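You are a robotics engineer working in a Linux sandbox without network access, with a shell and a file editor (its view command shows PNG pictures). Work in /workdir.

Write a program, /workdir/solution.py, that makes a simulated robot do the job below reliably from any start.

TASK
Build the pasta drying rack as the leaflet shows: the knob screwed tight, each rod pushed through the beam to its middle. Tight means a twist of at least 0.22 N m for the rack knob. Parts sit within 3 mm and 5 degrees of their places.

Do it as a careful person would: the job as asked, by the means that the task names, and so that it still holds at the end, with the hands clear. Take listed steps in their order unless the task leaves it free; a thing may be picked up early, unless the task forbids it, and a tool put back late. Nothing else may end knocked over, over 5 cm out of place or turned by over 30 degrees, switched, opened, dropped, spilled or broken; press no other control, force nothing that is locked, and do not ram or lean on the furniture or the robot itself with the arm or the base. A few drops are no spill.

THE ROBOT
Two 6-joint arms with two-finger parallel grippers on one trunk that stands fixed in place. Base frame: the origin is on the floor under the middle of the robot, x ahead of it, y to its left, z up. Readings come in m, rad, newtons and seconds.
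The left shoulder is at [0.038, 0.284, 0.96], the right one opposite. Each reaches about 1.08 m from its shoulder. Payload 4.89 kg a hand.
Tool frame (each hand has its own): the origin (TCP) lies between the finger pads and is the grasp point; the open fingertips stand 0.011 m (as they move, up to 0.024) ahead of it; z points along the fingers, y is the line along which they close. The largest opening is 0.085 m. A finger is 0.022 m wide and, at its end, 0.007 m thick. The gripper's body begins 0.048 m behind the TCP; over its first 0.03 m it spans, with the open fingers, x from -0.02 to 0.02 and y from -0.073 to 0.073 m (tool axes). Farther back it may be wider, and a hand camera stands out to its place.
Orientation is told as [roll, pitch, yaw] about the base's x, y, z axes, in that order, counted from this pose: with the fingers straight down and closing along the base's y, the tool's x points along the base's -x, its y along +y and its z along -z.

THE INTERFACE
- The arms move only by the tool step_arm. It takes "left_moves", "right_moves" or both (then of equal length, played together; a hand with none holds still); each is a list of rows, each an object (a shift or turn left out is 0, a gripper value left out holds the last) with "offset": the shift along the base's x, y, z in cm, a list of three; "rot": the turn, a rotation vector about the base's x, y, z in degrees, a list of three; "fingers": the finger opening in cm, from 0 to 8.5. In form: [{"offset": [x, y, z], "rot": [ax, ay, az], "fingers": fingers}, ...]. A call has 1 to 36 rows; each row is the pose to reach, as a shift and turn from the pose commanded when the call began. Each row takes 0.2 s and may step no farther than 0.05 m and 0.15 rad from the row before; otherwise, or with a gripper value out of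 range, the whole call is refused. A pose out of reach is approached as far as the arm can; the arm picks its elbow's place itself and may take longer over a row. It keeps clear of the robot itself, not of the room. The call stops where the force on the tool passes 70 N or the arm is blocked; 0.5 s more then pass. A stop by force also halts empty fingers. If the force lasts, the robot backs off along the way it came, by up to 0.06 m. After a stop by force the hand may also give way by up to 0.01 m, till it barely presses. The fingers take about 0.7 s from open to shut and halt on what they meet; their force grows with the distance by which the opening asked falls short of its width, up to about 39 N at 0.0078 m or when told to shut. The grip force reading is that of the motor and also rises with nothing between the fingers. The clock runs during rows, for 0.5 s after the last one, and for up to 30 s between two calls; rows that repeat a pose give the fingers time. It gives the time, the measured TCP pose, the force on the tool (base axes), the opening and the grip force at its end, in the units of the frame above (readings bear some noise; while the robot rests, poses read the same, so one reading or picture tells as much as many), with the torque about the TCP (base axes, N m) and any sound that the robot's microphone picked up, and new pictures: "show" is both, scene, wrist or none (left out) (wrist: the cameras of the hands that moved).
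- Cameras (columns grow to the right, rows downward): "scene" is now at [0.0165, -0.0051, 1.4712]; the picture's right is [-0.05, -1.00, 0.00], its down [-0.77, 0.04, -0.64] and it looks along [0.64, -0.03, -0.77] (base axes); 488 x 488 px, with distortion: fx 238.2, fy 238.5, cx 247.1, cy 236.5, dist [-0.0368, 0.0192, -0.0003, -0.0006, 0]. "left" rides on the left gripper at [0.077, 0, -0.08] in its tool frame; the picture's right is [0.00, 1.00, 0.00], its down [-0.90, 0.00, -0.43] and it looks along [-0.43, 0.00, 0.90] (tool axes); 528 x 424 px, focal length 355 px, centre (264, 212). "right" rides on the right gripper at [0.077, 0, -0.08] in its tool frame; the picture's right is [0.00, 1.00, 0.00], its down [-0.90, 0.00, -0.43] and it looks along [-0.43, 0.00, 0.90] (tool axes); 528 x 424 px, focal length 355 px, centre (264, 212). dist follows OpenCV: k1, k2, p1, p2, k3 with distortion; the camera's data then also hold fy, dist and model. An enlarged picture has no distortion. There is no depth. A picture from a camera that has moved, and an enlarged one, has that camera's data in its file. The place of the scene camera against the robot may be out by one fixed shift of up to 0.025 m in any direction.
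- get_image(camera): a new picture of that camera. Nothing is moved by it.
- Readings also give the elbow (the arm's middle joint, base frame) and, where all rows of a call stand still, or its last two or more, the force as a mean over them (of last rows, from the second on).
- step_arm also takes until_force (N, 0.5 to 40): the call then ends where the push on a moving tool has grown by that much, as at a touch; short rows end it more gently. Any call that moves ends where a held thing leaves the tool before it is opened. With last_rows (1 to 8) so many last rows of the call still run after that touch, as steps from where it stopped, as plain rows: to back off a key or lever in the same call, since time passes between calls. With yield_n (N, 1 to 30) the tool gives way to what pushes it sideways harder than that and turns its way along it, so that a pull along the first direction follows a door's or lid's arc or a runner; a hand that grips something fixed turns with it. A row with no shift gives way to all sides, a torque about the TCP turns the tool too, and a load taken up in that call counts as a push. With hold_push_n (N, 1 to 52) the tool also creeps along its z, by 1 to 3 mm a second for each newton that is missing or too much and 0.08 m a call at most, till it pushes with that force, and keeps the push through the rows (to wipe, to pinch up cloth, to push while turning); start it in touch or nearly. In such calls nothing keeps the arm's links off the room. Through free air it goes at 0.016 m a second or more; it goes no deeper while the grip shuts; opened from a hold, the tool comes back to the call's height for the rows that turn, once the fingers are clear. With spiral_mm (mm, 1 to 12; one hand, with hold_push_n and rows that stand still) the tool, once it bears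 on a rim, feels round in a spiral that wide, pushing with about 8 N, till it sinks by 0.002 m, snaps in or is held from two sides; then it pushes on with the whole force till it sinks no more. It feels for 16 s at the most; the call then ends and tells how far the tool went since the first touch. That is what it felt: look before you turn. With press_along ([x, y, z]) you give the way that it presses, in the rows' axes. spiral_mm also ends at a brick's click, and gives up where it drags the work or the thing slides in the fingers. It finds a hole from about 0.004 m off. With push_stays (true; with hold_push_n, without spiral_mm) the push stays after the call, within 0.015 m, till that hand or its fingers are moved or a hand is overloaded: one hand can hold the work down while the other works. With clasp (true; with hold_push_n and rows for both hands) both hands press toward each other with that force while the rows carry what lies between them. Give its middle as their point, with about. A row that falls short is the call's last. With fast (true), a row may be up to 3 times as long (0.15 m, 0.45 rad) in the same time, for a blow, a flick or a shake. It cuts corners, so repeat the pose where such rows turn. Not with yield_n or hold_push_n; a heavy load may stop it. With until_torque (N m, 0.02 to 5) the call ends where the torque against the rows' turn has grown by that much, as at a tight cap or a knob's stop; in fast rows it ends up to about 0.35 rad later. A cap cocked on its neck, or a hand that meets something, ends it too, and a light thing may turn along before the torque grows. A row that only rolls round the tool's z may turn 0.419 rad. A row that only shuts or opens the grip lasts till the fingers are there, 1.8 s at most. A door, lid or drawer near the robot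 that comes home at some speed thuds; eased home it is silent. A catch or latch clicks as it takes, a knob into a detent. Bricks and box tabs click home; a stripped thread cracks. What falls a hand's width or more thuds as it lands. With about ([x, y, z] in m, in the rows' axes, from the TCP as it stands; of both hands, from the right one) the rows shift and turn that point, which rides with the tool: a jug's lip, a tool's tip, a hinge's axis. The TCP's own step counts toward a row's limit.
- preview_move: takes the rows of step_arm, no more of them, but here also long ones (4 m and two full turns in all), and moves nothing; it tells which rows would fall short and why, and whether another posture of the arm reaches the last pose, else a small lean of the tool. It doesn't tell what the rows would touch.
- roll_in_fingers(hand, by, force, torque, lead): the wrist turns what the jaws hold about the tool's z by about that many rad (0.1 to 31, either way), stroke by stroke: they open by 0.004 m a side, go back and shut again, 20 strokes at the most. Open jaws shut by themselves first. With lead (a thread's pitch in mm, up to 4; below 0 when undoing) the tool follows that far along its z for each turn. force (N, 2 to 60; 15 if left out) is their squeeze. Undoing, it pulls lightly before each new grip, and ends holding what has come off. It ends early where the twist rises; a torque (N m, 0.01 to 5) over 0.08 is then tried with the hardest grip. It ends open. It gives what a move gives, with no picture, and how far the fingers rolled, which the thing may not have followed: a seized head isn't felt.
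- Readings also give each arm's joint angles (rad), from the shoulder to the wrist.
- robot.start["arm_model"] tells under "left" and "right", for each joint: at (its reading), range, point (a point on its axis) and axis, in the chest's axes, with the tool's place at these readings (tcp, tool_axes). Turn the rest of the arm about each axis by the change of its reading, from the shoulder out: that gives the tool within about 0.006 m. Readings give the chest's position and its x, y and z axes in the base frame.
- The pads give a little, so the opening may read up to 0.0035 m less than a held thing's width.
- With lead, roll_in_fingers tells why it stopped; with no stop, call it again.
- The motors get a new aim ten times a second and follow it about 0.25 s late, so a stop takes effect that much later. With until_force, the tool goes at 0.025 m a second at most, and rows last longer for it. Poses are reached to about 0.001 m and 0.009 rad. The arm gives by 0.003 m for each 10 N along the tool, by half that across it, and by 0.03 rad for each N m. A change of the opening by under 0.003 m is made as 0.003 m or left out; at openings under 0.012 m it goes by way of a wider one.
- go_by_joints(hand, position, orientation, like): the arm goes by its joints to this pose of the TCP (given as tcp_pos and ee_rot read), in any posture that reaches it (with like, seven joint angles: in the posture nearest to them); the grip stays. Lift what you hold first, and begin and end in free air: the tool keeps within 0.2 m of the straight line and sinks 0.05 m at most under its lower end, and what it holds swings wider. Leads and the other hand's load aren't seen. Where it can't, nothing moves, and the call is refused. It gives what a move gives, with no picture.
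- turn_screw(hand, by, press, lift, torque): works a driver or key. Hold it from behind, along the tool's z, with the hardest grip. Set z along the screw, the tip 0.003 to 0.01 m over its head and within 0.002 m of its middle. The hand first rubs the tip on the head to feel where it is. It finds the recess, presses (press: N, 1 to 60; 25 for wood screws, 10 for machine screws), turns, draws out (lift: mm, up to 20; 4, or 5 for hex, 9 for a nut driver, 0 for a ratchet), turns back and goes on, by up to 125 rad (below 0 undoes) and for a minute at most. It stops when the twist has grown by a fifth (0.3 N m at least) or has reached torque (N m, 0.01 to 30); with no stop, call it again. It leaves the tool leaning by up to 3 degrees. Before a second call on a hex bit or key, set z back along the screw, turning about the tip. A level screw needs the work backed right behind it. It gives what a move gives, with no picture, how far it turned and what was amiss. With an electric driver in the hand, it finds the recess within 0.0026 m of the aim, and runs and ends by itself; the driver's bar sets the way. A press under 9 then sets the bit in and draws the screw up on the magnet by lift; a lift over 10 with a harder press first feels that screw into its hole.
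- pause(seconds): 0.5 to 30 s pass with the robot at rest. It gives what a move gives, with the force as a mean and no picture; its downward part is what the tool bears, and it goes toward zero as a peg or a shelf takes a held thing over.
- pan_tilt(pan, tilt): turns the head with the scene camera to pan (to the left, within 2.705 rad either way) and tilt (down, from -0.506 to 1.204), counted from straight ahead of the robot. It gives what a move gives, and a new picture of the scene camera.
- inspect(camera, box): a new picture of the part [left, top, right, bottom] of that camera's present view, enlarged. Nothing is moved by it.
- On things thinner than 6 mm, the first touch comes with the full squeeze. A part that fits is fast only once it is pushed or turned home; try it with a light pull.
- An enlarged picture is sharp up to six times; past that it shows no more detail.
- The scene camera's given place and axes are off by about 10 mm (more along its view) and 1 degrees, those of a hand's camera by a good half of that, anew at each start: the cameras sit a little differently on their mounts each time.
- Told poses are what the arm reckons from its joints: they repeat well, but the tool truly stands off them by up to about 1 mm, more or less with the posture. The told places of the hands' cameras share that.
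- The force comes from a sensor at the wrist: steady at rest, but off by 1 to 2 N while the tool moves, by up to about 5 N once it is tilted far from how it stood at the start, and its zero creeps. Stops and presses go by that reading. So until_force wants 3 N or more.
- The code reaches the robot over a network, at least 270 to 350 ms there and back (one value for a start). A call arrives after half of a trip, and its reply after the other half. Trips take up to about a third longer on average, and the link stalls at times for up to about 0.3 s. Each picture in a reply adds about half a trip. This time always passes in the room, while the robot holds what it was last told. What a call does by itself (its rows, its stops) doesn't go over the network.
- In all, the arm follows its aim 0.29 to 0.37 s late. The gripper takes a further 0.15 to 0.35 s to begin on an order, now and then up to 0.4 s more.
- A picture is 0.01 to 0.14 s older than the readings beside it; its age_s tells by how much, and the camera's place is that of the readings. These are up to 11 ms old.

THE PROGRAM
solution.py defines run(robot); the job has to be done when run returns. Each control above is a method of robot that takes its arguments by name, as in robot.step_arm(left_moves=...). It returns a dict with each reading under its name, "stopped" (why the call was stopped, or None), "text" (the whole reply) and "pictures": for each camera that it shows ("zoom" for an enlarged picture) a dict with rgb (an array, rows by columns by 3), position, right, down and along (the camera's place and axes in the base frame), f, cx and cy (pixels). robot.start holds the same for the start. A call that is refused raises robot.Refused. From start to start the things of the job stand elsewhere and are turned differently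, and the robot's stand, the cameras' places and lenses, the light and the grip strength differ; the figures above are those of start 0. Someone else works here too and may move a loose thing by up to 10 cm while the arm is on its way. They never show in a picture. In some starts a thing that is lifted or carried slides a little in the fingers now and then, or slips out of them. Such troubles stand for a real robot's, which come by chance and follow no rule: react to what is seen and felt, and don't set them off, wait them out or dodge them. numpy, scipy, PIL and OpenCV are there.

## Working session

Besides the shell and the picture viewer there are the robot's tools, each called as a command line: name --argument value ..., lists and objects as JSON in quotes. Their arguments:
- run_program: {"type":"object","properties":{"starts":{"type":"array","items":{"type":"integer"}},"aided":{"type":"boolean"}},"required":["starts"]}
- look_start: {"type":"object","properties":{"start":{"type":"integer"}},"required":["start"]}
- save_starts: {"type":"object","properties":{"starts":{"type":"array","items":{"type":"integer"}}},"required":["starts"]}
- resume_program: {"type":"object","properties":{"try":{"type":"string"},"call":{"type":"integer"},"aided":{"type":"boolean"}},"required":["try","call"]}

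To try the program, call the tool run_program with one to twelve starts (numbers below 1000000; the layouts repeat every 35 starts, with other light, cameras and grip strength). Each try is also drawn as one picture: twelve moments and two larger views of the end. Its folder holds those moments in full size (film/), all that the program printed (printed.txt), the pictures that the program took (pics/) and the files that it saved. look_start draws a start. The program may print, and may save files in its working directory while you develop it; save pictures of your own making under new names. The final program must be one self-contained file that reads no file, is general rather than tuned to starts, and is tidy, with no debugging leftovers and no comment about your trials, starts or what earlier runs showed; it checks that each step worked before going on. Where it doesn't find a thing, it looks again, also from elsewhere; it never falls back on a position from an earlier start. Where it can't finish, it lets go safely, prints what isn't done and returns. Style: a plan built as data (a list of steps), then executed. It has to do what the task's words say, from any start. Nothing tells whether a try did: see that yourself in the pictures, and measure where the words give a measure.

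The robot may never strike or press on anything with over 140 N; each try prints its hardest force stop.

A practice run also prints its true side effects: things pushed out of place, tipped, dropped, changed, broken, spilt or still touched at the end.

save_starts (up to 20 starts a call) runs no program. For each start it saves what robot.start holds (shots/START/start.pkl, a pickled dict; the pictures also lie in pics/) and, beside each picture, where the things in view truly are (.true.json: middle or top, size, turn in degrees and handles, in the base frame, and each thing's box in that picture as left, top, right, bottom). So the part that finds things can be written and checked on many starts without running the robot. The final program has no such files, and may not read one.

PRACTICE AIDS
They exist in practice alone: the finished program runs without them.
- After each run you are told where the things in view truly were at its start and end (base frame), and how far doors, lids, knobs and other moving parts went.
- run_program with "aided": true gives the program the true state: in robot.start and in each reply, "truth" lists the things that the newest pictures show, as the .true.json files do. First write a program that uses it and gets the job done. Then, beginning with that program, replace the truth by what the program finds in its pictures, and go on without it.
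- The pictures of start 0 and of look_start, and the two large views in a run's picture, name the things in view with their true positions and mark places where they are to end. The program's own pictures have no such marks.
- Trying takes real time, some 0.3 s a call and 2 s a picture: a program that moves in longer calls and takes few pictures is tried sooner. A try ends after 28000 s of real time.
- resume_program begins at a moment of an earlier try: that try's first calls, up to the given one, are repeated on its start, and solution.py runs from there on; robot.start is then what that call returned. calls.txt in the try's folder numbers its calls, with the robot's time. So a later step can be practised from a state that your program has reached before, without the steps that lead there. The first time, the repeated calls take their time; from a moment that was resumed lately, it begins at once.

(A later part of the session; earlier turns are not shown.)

```bash
cd /workdir/dev && wc -l a_geom.py b_vision.py c_parts.py d_arm.py e_hand.py f_find.py g_bench.py h_steps.py x_*.py && cat a_geom.py b_vision.py
```

```text
    69 a_geom.py
   227 b_vision.py
   264 c_parts.py
   112 d_arm.py
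   227 e_hand.py
   127 f_find.py
   318 g_bench.py
   562 h_steps.py
    61 x_drop.py
   291 x_exp1.py
     1 x_keys.py
   125 x_log.py
     3 x_run.py
    15 x_survey.py
  2402 total
"""Builds the pasta drying rack: base, post, beam, spacer ring, knob and six rods."""
from collections import namedtuple
from copy import copy
from dataclasses import dataclass
from itertools import product

import cv2
import numpy as np
from scipy.spatial import ConvexHull
from scipy.spatial.transform import Rotation

# ---------------------------------------------------------------- poses

X, Y, Z = np.eye(3)
inv = np.linalg.inv
norm = np.linalg.norm


def pose(at=(0, 0, 0), axes=np.eye(3)):
    out = np.eye(4)
    out[:3, :3], out[:3, 3] = axes, at
    return out


def shift(x=0.0, y=0.0, z=0.0):
    return pose((x, y, z))


def turn(axis, degrees):
    return pose(axes=cv2.Rodrigues(np.radians(degrees) * np.asarray(axis, float))[0])


def twist(six):
    """The pose with this shift (m) and rotation vector (rad)."""
    return pose(six[:3], cv2.Rodrigues(np.asarray(six[3:], float))[0])


def rotvec(axes):
    return Rotation.from_matrix(axes[:3, :3]).as_rotvec()


def apply(frame, points):
    return np.asarray(points, float) @ frame[:3, :3].T + frame[:3, 3]


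def gap(a, b):
    """Distance (m) and angle (degrees) between two poses."""
    return norm(a[:3, 3] - b[:3, 3]), np.degrees(norm(rotvec(a[:3, :3] @ b[:3, :3].T)))


def between(a, b, share):
    axes = cv2.Rodrigues(share * rotvec(b[:3, :3] @ a[:3, :3].T))[0] @ a[:3, :3]
    return pose(a[:3, 3] + share * (b[:3, 3] - a[:3, 3]), axes)


def heading(vector):
    return np.degrees(np.arctan2(vector[1], vector[0]))


def wrap(degrees, period=360):
    return (degrees + period / 2) % period - period / 2


DOWN = pose(axes=np.diag([-1.0, 1.0, -1.0]))


def hand_pose(at, yaw=0.0, pitch=0.0, roll=0.0):
    """Fingers down at a point; a pitch below zero points them ahead, along the yaw."""
    return pose(at) @ turn(Z, yaw) @ turn(Y, pitch) @ turn(X, roll) @ DOWN


# ---------------------------------------------------------------- pictures

class View:
    """A picture and the pose of the camera that took it."""

    def __init__(self, picture, camera, tool=None, screens=()):
        self.rgb = picture["rgb"].astype(np.float32)
        self.smooth = cv2.GaussianBlur(self.rgb, (0, 0), 0.7)
        self.f = picture["f"]
        self.centre = np.array([picture["cx"], picture["cy"]]) - 0.5
        self.size = np.array(self.rgb.shape[1::-1])
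        self.camera, self.tool, self.screens = camera, tool, list(screens)

    def pixels(self, points, frame=np.eye(4)):
        local = apply(inv(self.camera) @ frame, points)
        return self.centre + self.f * local[..., :2] / np.maximum(local[..., 2:], 1e-3)

    def holds(self, pixels, margin=3):
        return np.all((pixels > margin) & (pixels < self.size - 1 - margin), axis=-1)

    def colours(self, pixels):
        flat = np.asarray(pixels, np.float32).reshape(len(pixels), -1, 2)
        out = cv2.remap(self.smooth, flat, None, cv2.INTER_LINEAR, borderMode=cv2.BORDER_REPLICATE)
        return out.reshape(np.shape(pixels)[:-1] + (3,))

    def behind(self, blocks):
        """The same view, with what these blocks hide left out."""
        out = copy(self)
        out.screens = self.screens + list(blocks)
        return out

    def sees(self, points):
        """Which of these points lie in the picture and behind no screen."""
        return self.holds(self.pixels(points)) & ~hidden(points, self.camera[:3, 3], self.screens)


Block = namedtuple("Block", "frame half")


def block(low, high):
    low, high = np.minimum(low, high), np.maximum(low, high)
    return Block(pose((low + high) / 2), (high - low) / 2)


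def placed(frame, blocks, grow=0.0):
    return [Block(frame @ b.frame, b.half + grow) for b in blocks]


def hidden(points, eye, blocks):
    """For each point: does the line of sight pass through one of the blocks?"""
    out = np.zeros(len(points), bool)
    for frame, half in blocks:
        back = inv(frame)
        start = apply(back, eye)
        way = apply(back, points) - start
        way[np.abs(way) < 1e-9] = 1e-9
        a, b = (-half - start) / way, (half - start) / way
        enter, leave = np.minimum(a, b).max(1), np.maximum(a, b).min(1)
        out |= (enter < leave) & (enter < 1) & (leave > 0)
    return out


# ---------------------------------------------------------------- outlines and their fit

def line(a, b, spacing=0.002, inset=0.0012):
    """Points and tangents along a straight edge, without its very ends."""
    a, b = np.array(a, float), np.array(b, float)
    length = norm(b - a)
    way = (b - a) / length
    inset = min(inset, length / 4)
    steps = np.linspace(inset, length - inset, max(2, int(length / spacing)))
    return np.hstack([a + steps[:, None] * way, np.tile(way, (len(steps), 1))])


def circle(centre, radius, u=X, v=Y, count=28):
    angles = (np.arange(count) + 0.5) * 2 * np.pi / count
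    cos, sin = np.cos(angles)[:, None], np.sin(angles)[:, None]
    return np.hstack([np.asarray(centre) + radius * (cos * u + sin * v), cos * v - sin * u])


def square(half, z, spacing=0.002):
    corners = [(half, half, z), (-half, half, z), (-half, -half, z), (half, -half, z)]
    return np.vstack([line(corners[k - 1], corners[k], spacing) for k in range(4)])


def box_edges(low, high, eye, spacing, bevel=0.0):
    """The edges of a box, rounded by the bevel, that border on a face which the eye sees at not too flat an angle."""
    ends = np.array([low, high], float)
    facing = np.array([ends[0] - eye, eye - ends[1]]) / norm(eye - ends.mean(0))
    out = [np.zeros((0, 6))]
    for along, m, n in product(range(3), (0, 1), (0, 1)):
        i, j = (along + 1) % 3, (along + 2) % 3
        u, v = facing[m, i], facing[n, j]
        if max(u, v) > 0.1:
            crest = np.abs([v, u]) / np.hypot(u, v) if u * v < 0 else np.sqrt([0.5, 0.5])
            edge = ends.copy()
            edge[:, [i, j]] = (ends[m, i], ends[n, j]) - bevel * (1 - crest) * (2 * m - 1, 2 * n - 1)
            out.append(line(*edge, spacing))
    return np.vstack(out)


def flanks(a, b, radius, eye, spacing=0.002):
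    """The two lines that bound a cylinder as the eye sees it."""
    a, b = np.array(a, float), np.array(b, float)
    way = (b - a) / norm(b - a)
    toward = eye - a - (eye - a) @ way * way
    cos = min(1.0, radius / norm(toward))
    toward /= norm(toward)
    side = np.cross(way, toward) * np.sqrt(1 - cos ** 2)
    return np.vstack([line(a + radius * (cos * toward + s * side), b + radius * (cos * toward + s * side), spacing)
                      for s in (1, -1)])


def facing_arc(ring, centre, eye, least=0.15):
    """The part of a circle on a cylinder that looks toward the eye."""
    out, sight = ring[:, :3] - centre, eye - ring[:, :3]
    return ring[np.sum(out * sight, 1) > least * norm(out, axis=1) * norm(sight, axis=1)]


def moved(outline, frame):
    """The outline of a thing that stands at this pose."""
    def moved_outline(eye):
        edges = outline(apply(inv(frame), eye))
        return np.hstack([apply(frame, edges[:, :3]), edges[:, 3:] @ frame[:3, :3].T])
    return moved_outline


Match = namedtuple("Match", "points normals targets weights")


def edge_strength(view, pixels, normals, offsets):
    """How sharply the colour changes across each edge sample, at these offsets from it."""
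    along = normals[:, ::-1] * (1, -1)
    grid = (pixels[:, None, None] + offsets[None, :, None, None] * normals[:, None, None]
            + np.array([-1.5, 0, 1.5])[None, None, :, None] * along[:, None, None])
    profile = view.colours(grid).mean(2)
    change = norm(np.gradient(profile, offsets, axis=1), axis=2)
    return change / (30 + profile.mean((1, 2))[:, None]) * 100


def visible_outline(view, outline, frame):
    """Points of the outline that the view shows, their pixels and their normals in the picture."""
    edges = outline(apply(inv(frame), view.camera[:3, 3]))
    points = edges[:, :3]
    pixels = view.pixels(points, frame)
    along = view.pixels(points + 1e-4 * edges[:, 3:], frame) - pixels
    keep = view.sees(apply(frame, points)) & (norm(along, axis=1) > 1e-9)
    along = along[keep] / norm(along[keep], axis=1)[:, None]
    return points[keep], pixels[keep], along[:, ::-1] * (1, -1)


def match(view, outline, frame, reach):
    """For each outline point the nearest clear edge in the picture, within reach (pixels)."""
    points, pixels, normals = visible_outline(view, outline, frame)
    if not len(points):
        return Match(points, normals, pixels, np.zeros(0))
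    offsets = np.arange(-np.ceil(reach) - 1, np.ceil(reach) + 1.1, 0.5)
    strength = edge_strength(view, pixels, normals, offsets)
    inner = strength[:, 1:-1]
    peaks = (inner >= strength[:, :-2]) & (inner > strength[:, 2:]) & (inner > 2.0)
    merit = peaks * np.sqrt(np.minimum(inner, 25)) * np.exp(-0.5 * (offsets[1:-1] / reach) ** 2)
    best, rows = merit.argmax(1) + 1, np.arange(len(points))
    before, top, after = (strength[rows, best + k] for k in (-1, 0, 1))
    found = offsets[best] + 0.25 * (before - after) / np.minimum(before - 2 * top + after, -1e-6)
    weights = (merit.max(1) > 0) * np.minimum(top / 8, 1)
    return Match(points, normals, pixels + np.clip(found, -reach - 1, reach + 1)[:, None] * normals, weights)


def misses(view, found, frame):
    return np.sum((view.pixels(found.points, frame) - found.targets) * found.normals, 1)


def pixels_per_metre(view, outline, frame):
    points = visible_outline(view, outline, frame)[0]
    return view.f / np.median(apply(inv(view.camera) @ frame, points)[:, 2]) if len(points) else view.f


CLEAR, PLAUSIBLE = 0.85, 0.5


class Fit(namedtuple("Fit", "pose support weakest count")):
    """A pose, the share of its outline that edges back, that share for the least sure direction, and its points."""

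    @property
    def quality(self):
        return min(self.support, self.weakest)


def fit(outline, views, guess, freedom, reach=0.003, carriers=None):
    """Moves a pose till its outline lies on the edges in the views.

    freedom is the expected spread of the pose about the guess, along and about its own axes, in m and
    degrees. With carriers, the pose counts from a frame that stood at these poses for the views.
    """
    spread = np.array(freedom, float) * [1, 1, 1, *[np.pi / 180] * 3]
    free = np.flatnonzero(spread)
    carriers = carriers or [np.eye(4)] * len(views)
    outlines = outline if isinstance(outline, list) else [outline] * len(views)
    scales = [pixels_per_metre(v, o, c @ guess) for v, o, c in zip(views, outlines, carriers)]
    now = guess
    for share in (1, 0.7, 0.45, 0.3, 0.18, 0.1, 0.05, 0.05):
        reaches = [np.clip(share * reach * s, 1.5, 45) for s in scales]
        found = [match(v, o, c @ now, r) for v, o, c, r in zip(views, outlines, carriers, reaches)]
        weights = np.concatenate([m.weights for m in found])
        limits = np.concatenate([np.full(len(m.points), r) for m, r in zip(found, reaches)])
        if np.count_nonzero(weights) < 8:
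            return Fit(now, 0.0, 0.0, len(weights))

        def residual(at):
            return np.concatenate([misses(v, m, c @ at) for v, m, c in zip(views, found, carriers)])

        for _ in range(3):
            miss = residual(now)
            slope = np.stack([(residual(now @ twist(1e-5 * np.eye(6)[k])) - miss) / 1e-5 for k in free], 1)
            trust = weights / (1 + (miss / (0.35 * limits)) ** 2) / (0.7 * limits) ** 2
            away = inv(guess) @ now
            away = np.r_[away[:3, 3], rotvec(away)][free]
            pull = 1 / (spread[free] ** 2 + 4 * away ** 2)
            step = np.zeros(6)
            step[free] = -np.linalg.solve(slope.T @ (slope * trust[:, None]) + np.diag(pull),
                                          slope.T @ (trust * miss) + pull * away)
            now = now @ twist(step)
    backed = np.clip(2 * weights - 0.6, 0, 1) * (np.abs(residual(now)) < 0.8 * limits)
    say = (slope[:, free < 2] / max(scales)) ** 2
    return Fit(now, backed.mean(), np.min((backed @ say + 0.5) / (say.sum(0) + 0.5), initial=1), len(weights))
```

```bash
cd /workdir/dev && cat c_parts.py d_arm.py
```

```text
# ---------------------------------------------------------------- the parts
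# Base, beam, spacer and knob count from the middle of their underside, the post from the middle of its foot
# (x toward the stud), a rod from its middle (x along it).

PLATE_HALF, PLATE_TOP, BOSS_HALF, BOSS_TOP, SOCKET_HALF, SOCKET_FLOOR = 0.095, 0.020, 0.032, 0.036, 0.0124, 0.006
POST_HALF, POST_TOP, STUD_TOP, STUD_RADIUS = 0.012, 0.235, 0.277, 0.003
BEAM_HALF, BEAM_SIDE, BEAM_TOP, NOTCH_HALF, NOTCH_DEPTH = 0.14, 0.013, 0.030, 0.0123, 0.006
HOLES, HOLE_HEIGHT, HOLE_RADIUS, BORE_RADIUS = (0.04, -0.04, 0.08, -0.08, 0.12, -0.12), 0.017, 0.00535, 0.0035
SPACER_RADIUS, SPACER_TOP, SPACER_CHAMFER, SPACER_MOUTH = 0.0125, 0.009, 0.0005, 0.0043
KNOB_RADIUS, KNOB_TOP, KNOB_BORE = 0.017, 0.027, 0.0033
KNOB_PROFILE = [(0.012, 0), (0.012, 0.006), (KNOB_RADIUS, 0.010), (KNOB_RADIUS, 0.023), (0.013, KNOB_TOP)]   # radius, height
ROD_RADIUS, ROD_HALF, BAND_HALF, ROD_CHAMFER, ROD_FLAT = 0.005, 0.1201, 0.013, 0.0025, 0.0034
PLAY = HOLE_RADIUS - ROD_RADIUS
RAIL, RAIL_HALF, RAIL_TOP, BOARD_END, BOARD_TOP = (0.062, 0.078), 0.125, 0.017, 0.121, 0.006


def base_outline(eye):
    return np.vstack([square(PLATE_HALF, PLATE_TOP, 0.005), square(BOSS_HALF, BOSS_TOP, 0.003),
                      square(SOCKET_HALF, BOSS_TOP, 0.0015)])


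def post_outline(eye):
    body = box_edges((0, -POST_HALF, -POST_HALF), (POST_TOP, POST_HALF, POST_HALF), eye, 0.002, 0.0009)
    stud = flanks((POST_TOP + 0.002) * X, (STUD_TOP - 0.002) * X, STUD_RADIUS, eye, 0.0007)
    core = block((0.001, -0.011, -0.011), (POST_TOP - 0.001, 0.011, 0.011))
    return np.vstack([body, stud[~hidden(stud[:, :3], eye, [core])]])


def beam_outline(eye):
    edges = box_edges((-BEAM_HALF, -BEAM_SIDE, 0), (BEAM_HALF, BEAM_SIDE, BEAM_TOP), eye, 0.003)
    out = [edges[(np.abs(edges[:, 0]) > NOTCH_HALF + 0.001) | (edges[:, 2] > NOTCH_DEPTH)]]
    if eye[2] - BEAM_TOP > 0.2 * norm(eye):
        out.append(circle((0, 0, BEAM_TOP), BORE_RADIUS, count=20))
    side = np.sign(eye[1]) * BEAM_SIDE
    if eye[2] < 0.5 * norm(eye):
        notch = [(-NOTCH_HALF, -side, 0), (-NOTCH_HALF, side, 0), (-NOTCH_HALF, side, NOTCH_DEPTH),
                 (NOTCH_HALF, side, NOTCH_DEPTH), (NOTCH_HALF, side, 0), (NOTCH_HALF, -side, 0)]
        lines = [line(a, b, 0.001) for a, b in zip(notch, notch[1:])]
        out += lines if eye[2] < -0.1 * norm(eye) else lines[1:-1]
    if eye[2] < -0.4 * norm(eye):
        out.append(circle((0, 0, NOTCH_DEPTH), BORE_RADIUS, count=20))
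    for x in HOLES:
        if abs(eye[1]) - BEAM_SIDE > 0.3 * norm(eye - x * X):
            out.append(circle((x, side, HOLE_HEIGHT), HOLE_RADIUS, X, Z, 28))
    return np.vstack(out)


def spacer_outline(eye):
    bottom, rim = (circle(z * Z, SPACER_RADIUS, count=48) for z in (SPACER_CHAMFER, SPACER_TOP - SPACER_CHAMFER))
    out = [facing_arc(bottom, SPACER_CHAMFER * Z, eye, 0.25)]
    if eye[2] > 0.7 * norm(eye):   # from above, the chamfers don't stand out from the face
        return np.vstack(out + [rim, circle((SPACER_TOP + BORE_RADIUS - SPACER_MOUTH) * Z, BORE_RADIUS)])
    return np.vstack(out + [facing_arc(rim, SPACER_TOP * Z, eye, 0.25), circle(SPACER_TOP * Z, SPACER_MOUTH),
                            circle(SPACER_TOP * Z, SPACER_RADIUS - SPACER_CHAMFER, count=48)])


def knob_outline(eye):
    radii, heights = np.array(KNOB_PROFILE).T
    out = [circle(z * Z, radius, count=int(3000 * radius)) for radius, z in KNOB_PROFILE] + [circle(0 * Z, KNOB_BORE)]
    if norm(eye[:2]) > 0.4 * norm(eye):
        out += [flanks(heights[k] * Z, heights[k + 1] * Z, radii[k], eye, 0.001) for k in (0, 2)]
    edges = np.vstack(out)
    sight = eye - edges[:, :3]
    rays = edges[:, None, :3] + np.arange(0.0015, 0.04, 0.002)[:, None] * (sight / norm(sight, axis=1)[:, None])[:, None]
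    inside = norm(rays[..., :2], axis=-1) < np.interp(rays[..., 2], heights, radii, 0, 0)
    return edges[~inside.any(1)]


def rod_outline(eye):
    end = ROD_HALF - ROD_CHAMFER
    out = [flanks(-end * X, end * X, ROD_RADIUS, eye, 0.004)]
    ring = circle((0, 0, 0), 1, Y, Z, 40)[:, :3]
    upper = ring @ eye - ROD_RADIUS > 0.4 * norm(eye[1:])
    for side in (1, -1):
        band, rim, flat = (circle(side * x * X, radius, Y, Z, 40)
                           for x, radius in ((BAND_HALF, ROD_RADIUS), (end, ROD_RADIUS), (ROD_HALF, ROD_FLAT)))
        sight = eye - flat[:, :3]
        chamfer = np.sum((ring * ROD_CHAMFER + side * (ROD_RADIUS - ROD_FLAT) * X) * sight, 1) > 0
        out += [band[upper], rim[upper & ~chamfer], flat[chamfer | (side * sight[:, 0] > 0.1 * norm(sight[0]))]]
    return np.vstack(out)


def rest_outline(eye):
    out = [line((side * x, -RAIL_HALF, RAIL_TOP), (side * x, RAIL_HALF, RAIL_TOP), 0.005) for side in (1, -1) for x in RAIL]
    for side in (1, -1):
        out.append(line((-RAIL[0], side * BOARD_END, BOARD_TOP), (RAIL[0], side * BOARD_END, BOARD_TOP), 0.005))
        out += [line((s * RAIL[0], side * RAIL_HALF, RAIL_TOP), (s * RAIL[1], side * RAIL_HALF, RAIL_TOP)) for s in (1, -1)]
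    return np.vstack(out)


def upright_block(half_x, half_y, bottom, top):
    return block((-half_x, -half_y, bottom), (half_x, half_y, top))


def lying_block(half, start, end):
    return block((start, -half, -half), (end, half, half))


@dataclass(eq=False)
class Kind:
    name: str
    outline: object
    blocks: list
    width: float    # between the fingers
    level: float    # of its own frame over the table
    period: float   # the degrees after which it looks the same; 0 if it is round


BASE = Kind("base", base_outline, [upright_block(PLATE_HALF, PLATE_HALF, 0, PLATE_TOP),
                                   upright_block(BOSS_HALF, BOSS_HALF, PLATE_TOP, BOSS_TOP)], 2 * BOSS_HALF, 0, 90)
POST = Kind("post", post_outline, [lying_block(POST_HALF, 0, POST_TOP), lying_block(STUD_RADIUS, POST_TOP, STUD_TOP)],
            2 * POST_HALF, POST_HALF, 360)
BEAM = Kind("beam", beam_outline, [upright_block(BEAM_HALF, BEAM_SIDE, 0, BEAM_TOP)], 2 * BEAM_SIDE, 0, 180)
SPACER = Kind("spacer ring", spacer_outline, [upright_block(0.012, 0.012, 0, SPACER_TOP)], 2 * SPACER_RADIUS, 0, 0)
KNOB = Kind("knob", knob_outline, [upright_block(0.016, 0.016, 0, KNOB_TOP)], 2 * KNOB_RADIUS, 0, 0)
ROD = Kind("rod", rod_outline, [lying_block(ROD_RADIUS, -ROD_HALF, ROD_HALF)], 2 * ROD_RADIUS, ROD_RADIUS, 180)
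REST = Kind("rod rest", rest_outline,
            [block((side * RAIL[0], -RAIL_HALF, 0), (side * RAIL[1], RAIL_HALF, RAIL_TOP)) for side in (1, -1)]
            + [block((-RAIL[0], side * 0.095, 0), (RAIL[0], side * 0.131, BOARD_TOP)) for side in (1, -1)], 0, 0, 180)


# ---------------------------------------------------------------- the gripper

OPEN = 0.085
PAD_HALF, PAD_LENGTH, PAD_THICK, PAD_CORNER, PAD_RUBBER = 0.011, 0.0376, 0.00667, 0.0048, 0.00157
NOMINAL_MOUNT = shift(0.077, 0, -0.0795) @ turn(Y, -25.45) @ turn(Z, 90)


def fingertip(opening):
    """How far the fingertips stand ahead of the TCP; they swing on an arc as they close."""
    return np.sqrt(0.05643 ** 2 - (opening / 2 - 0.00595) ** 2) - 0.0316


def pad_outline(opening):
    def outline(eye):
        out = []
        tip = fingertip(opening)
        corner = np.array([PAD_HALF - PAD_CORNER, 0, tip - PAD_CORNER])
        for side in (1, -1):
            def at(x, outward, back):
                return x, side * (opening / 2 + 0.00013 + outward), tip - back

            crest = flanks(corner + Y * side * (opening / 2 + 0.001), corner + Y * side * (opening / 2 + 0.0065),
                           PAD_CORNER, eye, 0.0004)
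            out += [crest[crest[:, 2] > corner[2]],
                    line(at(-PAD_HALF, 0, 0.006), at(-PAD_HALF, 0, 0.036), 0.001),
                    line(at(-0.006, 0, 0), at(0.006, 0, 0), 0.001),
                    line(at(-PAD_HALF, 0, PAD_LENGTH), at(-PAD_HALF, 0.0024, PAD_LENGTH), 0.0005),
                    line(at(PAD_HALF, 0.002, PAD_LENGTH), at(PAD_HALF, PAD_THICK, PAD_LENGTH), 0.0004),
                    line(at(PAD_HALF, PAD_THICK, 0.005), at(PAD_HALF, PAD_THICK, 0.036), 0.001),
                    line(at(PAD_HALF, PAD_RUBBER, 0.005), at(PAD_HALF, PAD_RUBBER, 0.036), 0.001)]
        return np.vstack(out)
    return outline


def finger_screens(opening):
    """Blocks that cover the fingers in a picture."""
    tip, inner = fingertip(opening), opening / 2 - 0.0006
    return [block((-x, side * inner, back), (x, side * (inner + thick), front)) for side in (1, -1)
            for x, thick, back, front in ((0.0118, 0.0085, -0.03, tip + 0.0008), (0.009, 0.018, -0.04, tip - 0.005),
                                          (0.021, 0.04, -0.07, tip - 0.036))]


def hand_balls(opening):
    """Centres and radii of balls that fill the hand, in the tool frame."""
    tip, half = fingertip(opening), opening / 2
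    balls = [(0, 0, -0.075, 0.027), (0, 0, -0.11, 0.042), (0, 0, -0.15, 0.042), (0, 0, -0.19, 0.046),
             (0, 0, -0.242, 0.062), (0.077, 0, -0.09, 0.03), (0.045, 0, -0.11, 0.025)]
    for side in (1, -1):
        balls += [(x, side * (half + 0.0035), tip - back, 0.0035) for x in (-0.007, 0, 0.007) for back in (0.004, 0.01)]
        balls += [(x, side * (half + 0.007), tip - 0.021, 0.007) for x in (-0.005, 0.005)]
        balls += [(0, side * (half + 0.011), tip - 0.04, 0.013), (0, side * (half / 2 + 0.032), -0.062, 0.021)]
    return np.array(balls)


def carried(frames, balls):
    """The balls at each of these poses."""
    centres = np.einsum("...ij,bj->...bi", frames[..., :3, :3], balls[:, :3]) + frames[..., None, :3, 3]
    return np.concatenate([centres, np.broadcast_to(balls[:, 3:], centres.shape[:-1] + (1,))], -1)


def clearance(balls, blocks):
    """The least distance between any of the balls and any of the blocks."""
    least = np.full(balls.shape[:-2], np.inf)
    for frame, half in blocks:
        out = np.abs((balls[..., :3] - frame[:3, 3]) @ frame[:3, :3]) - half
        apart = norm(np.maximum(out, 0), axis=-1) + np.minimum(out.max(-1), 0) - balls[..., 3]
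        least = np.minimum(least, apart.min(-1))
    return least


def fill(blocks, spacing=0.015):
    """Points (balls of no size) over the faces of the blocks."""
    out = []
    for frame, half in blocks:
        grid = np.stack(np.meshgrid(*[np.linspace(-h, h, 2 + int(2 * h / spacing)) for h in half]), -1).reshape(-1, 3)
        out.append(apply(frame, grid))
    return np.pad(np.vstack(out), ((0, 0), (0, 1)))


def edge_maps(view, blur):
    """For each of eight directions, how much edge across it lies near each pixel."""
    image = np.log(20 + cv2.GaussianBlur(view.rgb, (0, 0), 1.2))
    dx, dy = (cv2.Sobel(image, cv2.CV_32F, *way) / 8 for way in ((1, 0), (0, 1)))
    return np.stack([cv2.GaussianBlur(np.minimum(norm(dx * float(np.cos(a)) + dy * float(np.sin(a)), axis=2), 0.05), (0, 0), blur)
                     for a in np.arange(8) * np.pi / 8])


def sweep(views, outline, frame, candidates, blur, count):
    """Of the candidate moves of a pose, so many unlike ones that bring its outline nearest to edges in the views."""
    merits, across = np.zeros(len(candidates)), []
    for view in views:
        points, _, normals = visible_outline(view, outline, frame)
        which = np.round(np.arctan2(normals[:, 1], normals[:, 0]) / np.pi * 8).astype(int) % 8
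        local = (inv(view.camera) @ frame @ candidates).astype(np.float32)
        seen = points.astype(np.float32) @ local[:, :3, :3].transpose(0, 2, 1) + local[:, None, :3, 3]
        pixels = np.round(view.centre + view.f * seen[..., :2] / np.maximum(seen[..., 2:], 1e-3)).astype(int)
        inside = view.holds(pixels, 0)
        pixels *= inside[..., None]
        merits += np.sum(edge_maps(view, blur)[which, pixels[..., 1], pixels[..., 0]] * inside, 1)
        across.append(np.sum(pixels * normals, -1))
    across, chosen = np.hstack(across), []
    for _ in range(count if across.size else 0):
        best = merits.argmax()
        chosen.append(frame @ candidates[best])
        merits[np.mean(np.abs(across - across[best]), 1) < 1.5 * blur] = -1
    return chosen


def lattice(*ranges):
    """Poses on a grid: for each of x, y, z (m) and the turns about them (degrees) a half range and a step."""
    ranges = list(ranges) + [None] * (6 - len(ranges))
    axes = [np.zeros(1) if r is None else np.arange(-round(r[0] / r[1]), round(r[0] / r[1]) + 1) * r[1] for r in ranges]
    grid = np.stack(np.meshgrid(*axes), -1).reshape(-1, 6)
    out = np.tile(np.eye(4), (len(grid), 1, 1))
    out[:, :3, 3], out[:, :3, :3] = grid[:, :3], Rotation.from_rotvec(np.radians(grid[:, 3:])).as_matrix()
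    return out


def track(outline, views, guess, freedom, reach, moves, carriers=None):
    """Like fit, but where the outline isn't clearly at the guess, it is also sought at these moves of it."""
    def merit(fitted):
        return (fitted.support + fitted.weakest) * min(1, fitted.count / max(1, 0.85 * fits[0].count))

    fits = [fit(outline, views, guess, freedom, reach, carriers)]
    if fits[0].quality < CLEAR:
        carrier = carriers[0] if carriers else np.eye(4)
        blur = np.clip(0.0007 * pixels_per_metre(views[0], outline, carrier @ guess), 1.5, 10)
        starts = [inv(carrier) @ start for start in sweep(views[:1], outline, carrier @ guess, moves, blur, 8)]
        fits += [fit(outline, views, start, freedom, reach, carriers) for start in starts]
        fits.append(fit(outline, views, max(fits, key=merit).pose, freedom, reach / 2, carriers))
    return max(fits, key=merit)


def find_mount(shots):
    """The camera's pose on the hand, from pictures of the empty fingers: (picture, opening) pairs."""
    views = [View(picture, NOMINAL_MOUNT) for picture, _ in shots]
    outlines = [pad_outline(opening) for _, opening in shots]
    (tool,) = sweep(views[:1], lambda eye: outlines[0](eye)[::2], np.eye(4), lattice(*[(0.024, 0.0015)] * 3), 2.0, 1)
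    fitted = fit(outlines[0], views[:1], tool, (0.01, 0.01, 0.01, 1, 1, 1), 0.002)
    fitted = fit(outlines, views, fitted.pose, (0.01, 0.01, 0.01, 1, 1, 1), 0.0007)
    return inv(fitted.pose) @ NOMINAL_MOUNT, fitted.support


PINCH = shift(z=0.015)   # where the pads bear on a thing, in the tool's frame


def find_grip(kind, grip, views):
    """How a held thing has moved from this pose in the tool's frame: it may slide between the pads or swing about them."""
    def sought(swing):
        return track(moved(kind.outline, grip), views, PINCH @ turn(Y, swing) @ inv(PINCH), (0.002, 0.0003, 0.002, 0.3, 2, 0.3),
                     0.002, slides, [view.tool for view in views])

    def merit(fitted):
        return fitted.quality * min(1, fitted.count / max(1, first.count)) ** 0.5 - 0.1 * (fitted is not first)

    slides = lattice((0.012, 0.0015), None, (0.012, 0.0015), None, (12, 1.5), (2, 2) if kind is ROD else None)
    best = first = sought(0)
    for swing in (18, -18, 36, -36, 54, -54, 72, -72, 90, -90):
        if best.quality > 0.8:
            break
        other = sought(swing)
        if other.count > 30:
            best = max(best, other, key=merit)
    return best


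# ---------------------------------------------------------------- the arms

def spun(vectors, axis, angles):
    """Vectors turned about an axis, each by its angle."""
    cos, sin = np.cos(angles)[..., None], np.sin(angles)[..., None]
    return vectors * cos + np.cross(axis, vectors) * sin + axis * (vectors @ axis)[..., None] * (1 - cos)


def angle_about(axis, a, b):
    return np.arctan2(np.cross(a, b) @ axis, np.sum(a * b, -1) - (a @ axis) * (b @ axis))


class Arm:
    """The joints of one arm: from angles to poses, and back in the posture in which it starts."""

    def __init__(self, model, chest):
        self.joints = [k for k, axis in enumerate(model["axis"]) if norm(axis) > 0.5]
        self.zero, limits, points, axes = (np.array(model[key])[self.joints] for key in ("at", "range", "point", "axis"))
        self.low, self.high = (limits + (0.04, -0.04)).T
        self.low[2], self.low[4], self.high[4] = 0.17, 0.27, np.pi - 0.27
        self.points, self.axes = points + chest, axes / norm(axes, axis=1)[:, None]
        self.tool = pose(model["tcp"] + np.array(chest), np.array(model["tool_axes"]).T)
        p, a = self.points, self.axes
        self.wrist = p[5] + (p[4] - p[5]) @ a[5] * a[5]
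        links = [(2, p[2], p[3], 8), (3, p[3], p[4] + 0.1 * (p[4] - p[3]), 3), (4, p[4], self.wrist, 3)]
        self.links = [(k, np.pad(np.linspace(start, end, count), ((0, 0), (0, 1)), constant_values=0.058))
                      for k, start, end, count in links]

    def follow(self, angles):
        """The tool's poses at these rows of joint angles, and balls that fill the forearm and the wrist."""
        frames = [np.eye(4)]
        for point, axis, change in zip(self.points, self.axes, (angles - self.zero).T):
            joint = np.tile(np.eye(4), (len(angles), 1, 1))
            joint[:, :3, :3] = Rotation.from_rotvec(change[:, None] * axis).as_matrix()
            joint[:, :3, 3] = point - joint[:, :3, :3] @ point
            frames.append(frames[-1] @ joint)
        return frames[-1] @ self.tool, np.concatenate([carried(frames[k + 1], balls) for k, balls in self.links], 1)

    def solve(self, tools):
        """Joint angles for each of the tool's poses, and whether the arm reaches it."""
        p, a = self.points, self.axes
        up, across = a[0], a[1]
        change = np.asarray(tools) @ inv(self.tool)
        wrist = change[:, :3, :3] @ self.wrist + change[:, :3, 3] - p[0]
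        aside = across @ (self.wrist - p[0]) / norm(np.cross(wrist, up), axis=1)
        side = np.sign(angle_about(up, self.wrist - p[0], across))
        first = angle_about(up, across, wrist) + side * np.arccos(np.clip(aside, -1, 1))
        wrist, last_axis, mark = (spun(v, up, -first) for v in (wrist, change[:, :3, :3] @ a[5], change[:, :3, :3] @ a[4]))
        pitch = angle_about(across, a[4], np.cross(across, last_axis) * np.sign(np.cross(across, a[5]) @ a[4]))
        span = wrist + p[0] - spun(self.wrist - p[3], across, pitch) - p[1]
        upper, fore, span = (v - (v @ across)[..., None] * across for v in (p[2] - p[1], p[3] - p[2], span))
        cos = (np.sum(span ** 2, 1) - upper @ upper - fore @ fore) / (2 * norm(upper) * norm(fore))
        bend = angle_about(across, upper, fore)
        third = np.sign(bend) * np.arccos(np.clip(cos, -1, 1)) - bend
        second = angle_about(across, upper + spun(fore, across, third), span)
        fifth = angle_about(a[4], a[5], spun(last_axis, across, -pitch))
        sixth = angle_about(a[5], a[4], spun(spun(mark, across, -pitch), a[4], -fifth))
        turns = [first, second, third * (a[2] @ across), (pitch - second - third) * (a[3] @ across), fifth, sixth]
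        angles = self.low + (self.zero + np.stack(turns, 1) - self.low) % (2 * np.pi)
        return angles, np.all(angles <= self.high, 1) & (np.abs(cos) < 1)


def find_route(start, goal, free):
    """Joint angles from start to goal, by way of places in between where the straight way isn't free."""
    if free(start, goal):
        return [start, goal]
    chance = np.random.default_rng(0)
    trees = [[start]], [[goal]]
    for attempt in range(500):
        spread = (0.1 + attempt / 400) * np.array([0.6, 0.8, 1.2, 1.2, 0.6, 0.8])
        via = start + chance.uniform(-0.1, 1.1) * (goal - start) + chance.normal(size=6) * spread
        if not free(via, via):
            continue
        links = []
        for tree in trees:
            nearest = sorted(tree, key=lambda way: norm(way[-1] - via) + 0.2 * len(way))[:4]
            links.append(next((way + [via] for way in nearest if free(way[-1], via)), None))
        if all(links):
            way, short = links[0] + links[1][-2::-1], [0]
            while short[-1] < len(way) - 1:
                short.append(next(k for k in range(len(way) - 1, short[-1], -1)
                                  if k == short[-1] + 1 or free(way[short[-1]], way[k])))
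            return [way[k] for k in short]
        for tree, link in zip(trees, links):
            if link:
                tree.append(link)
    return None
```

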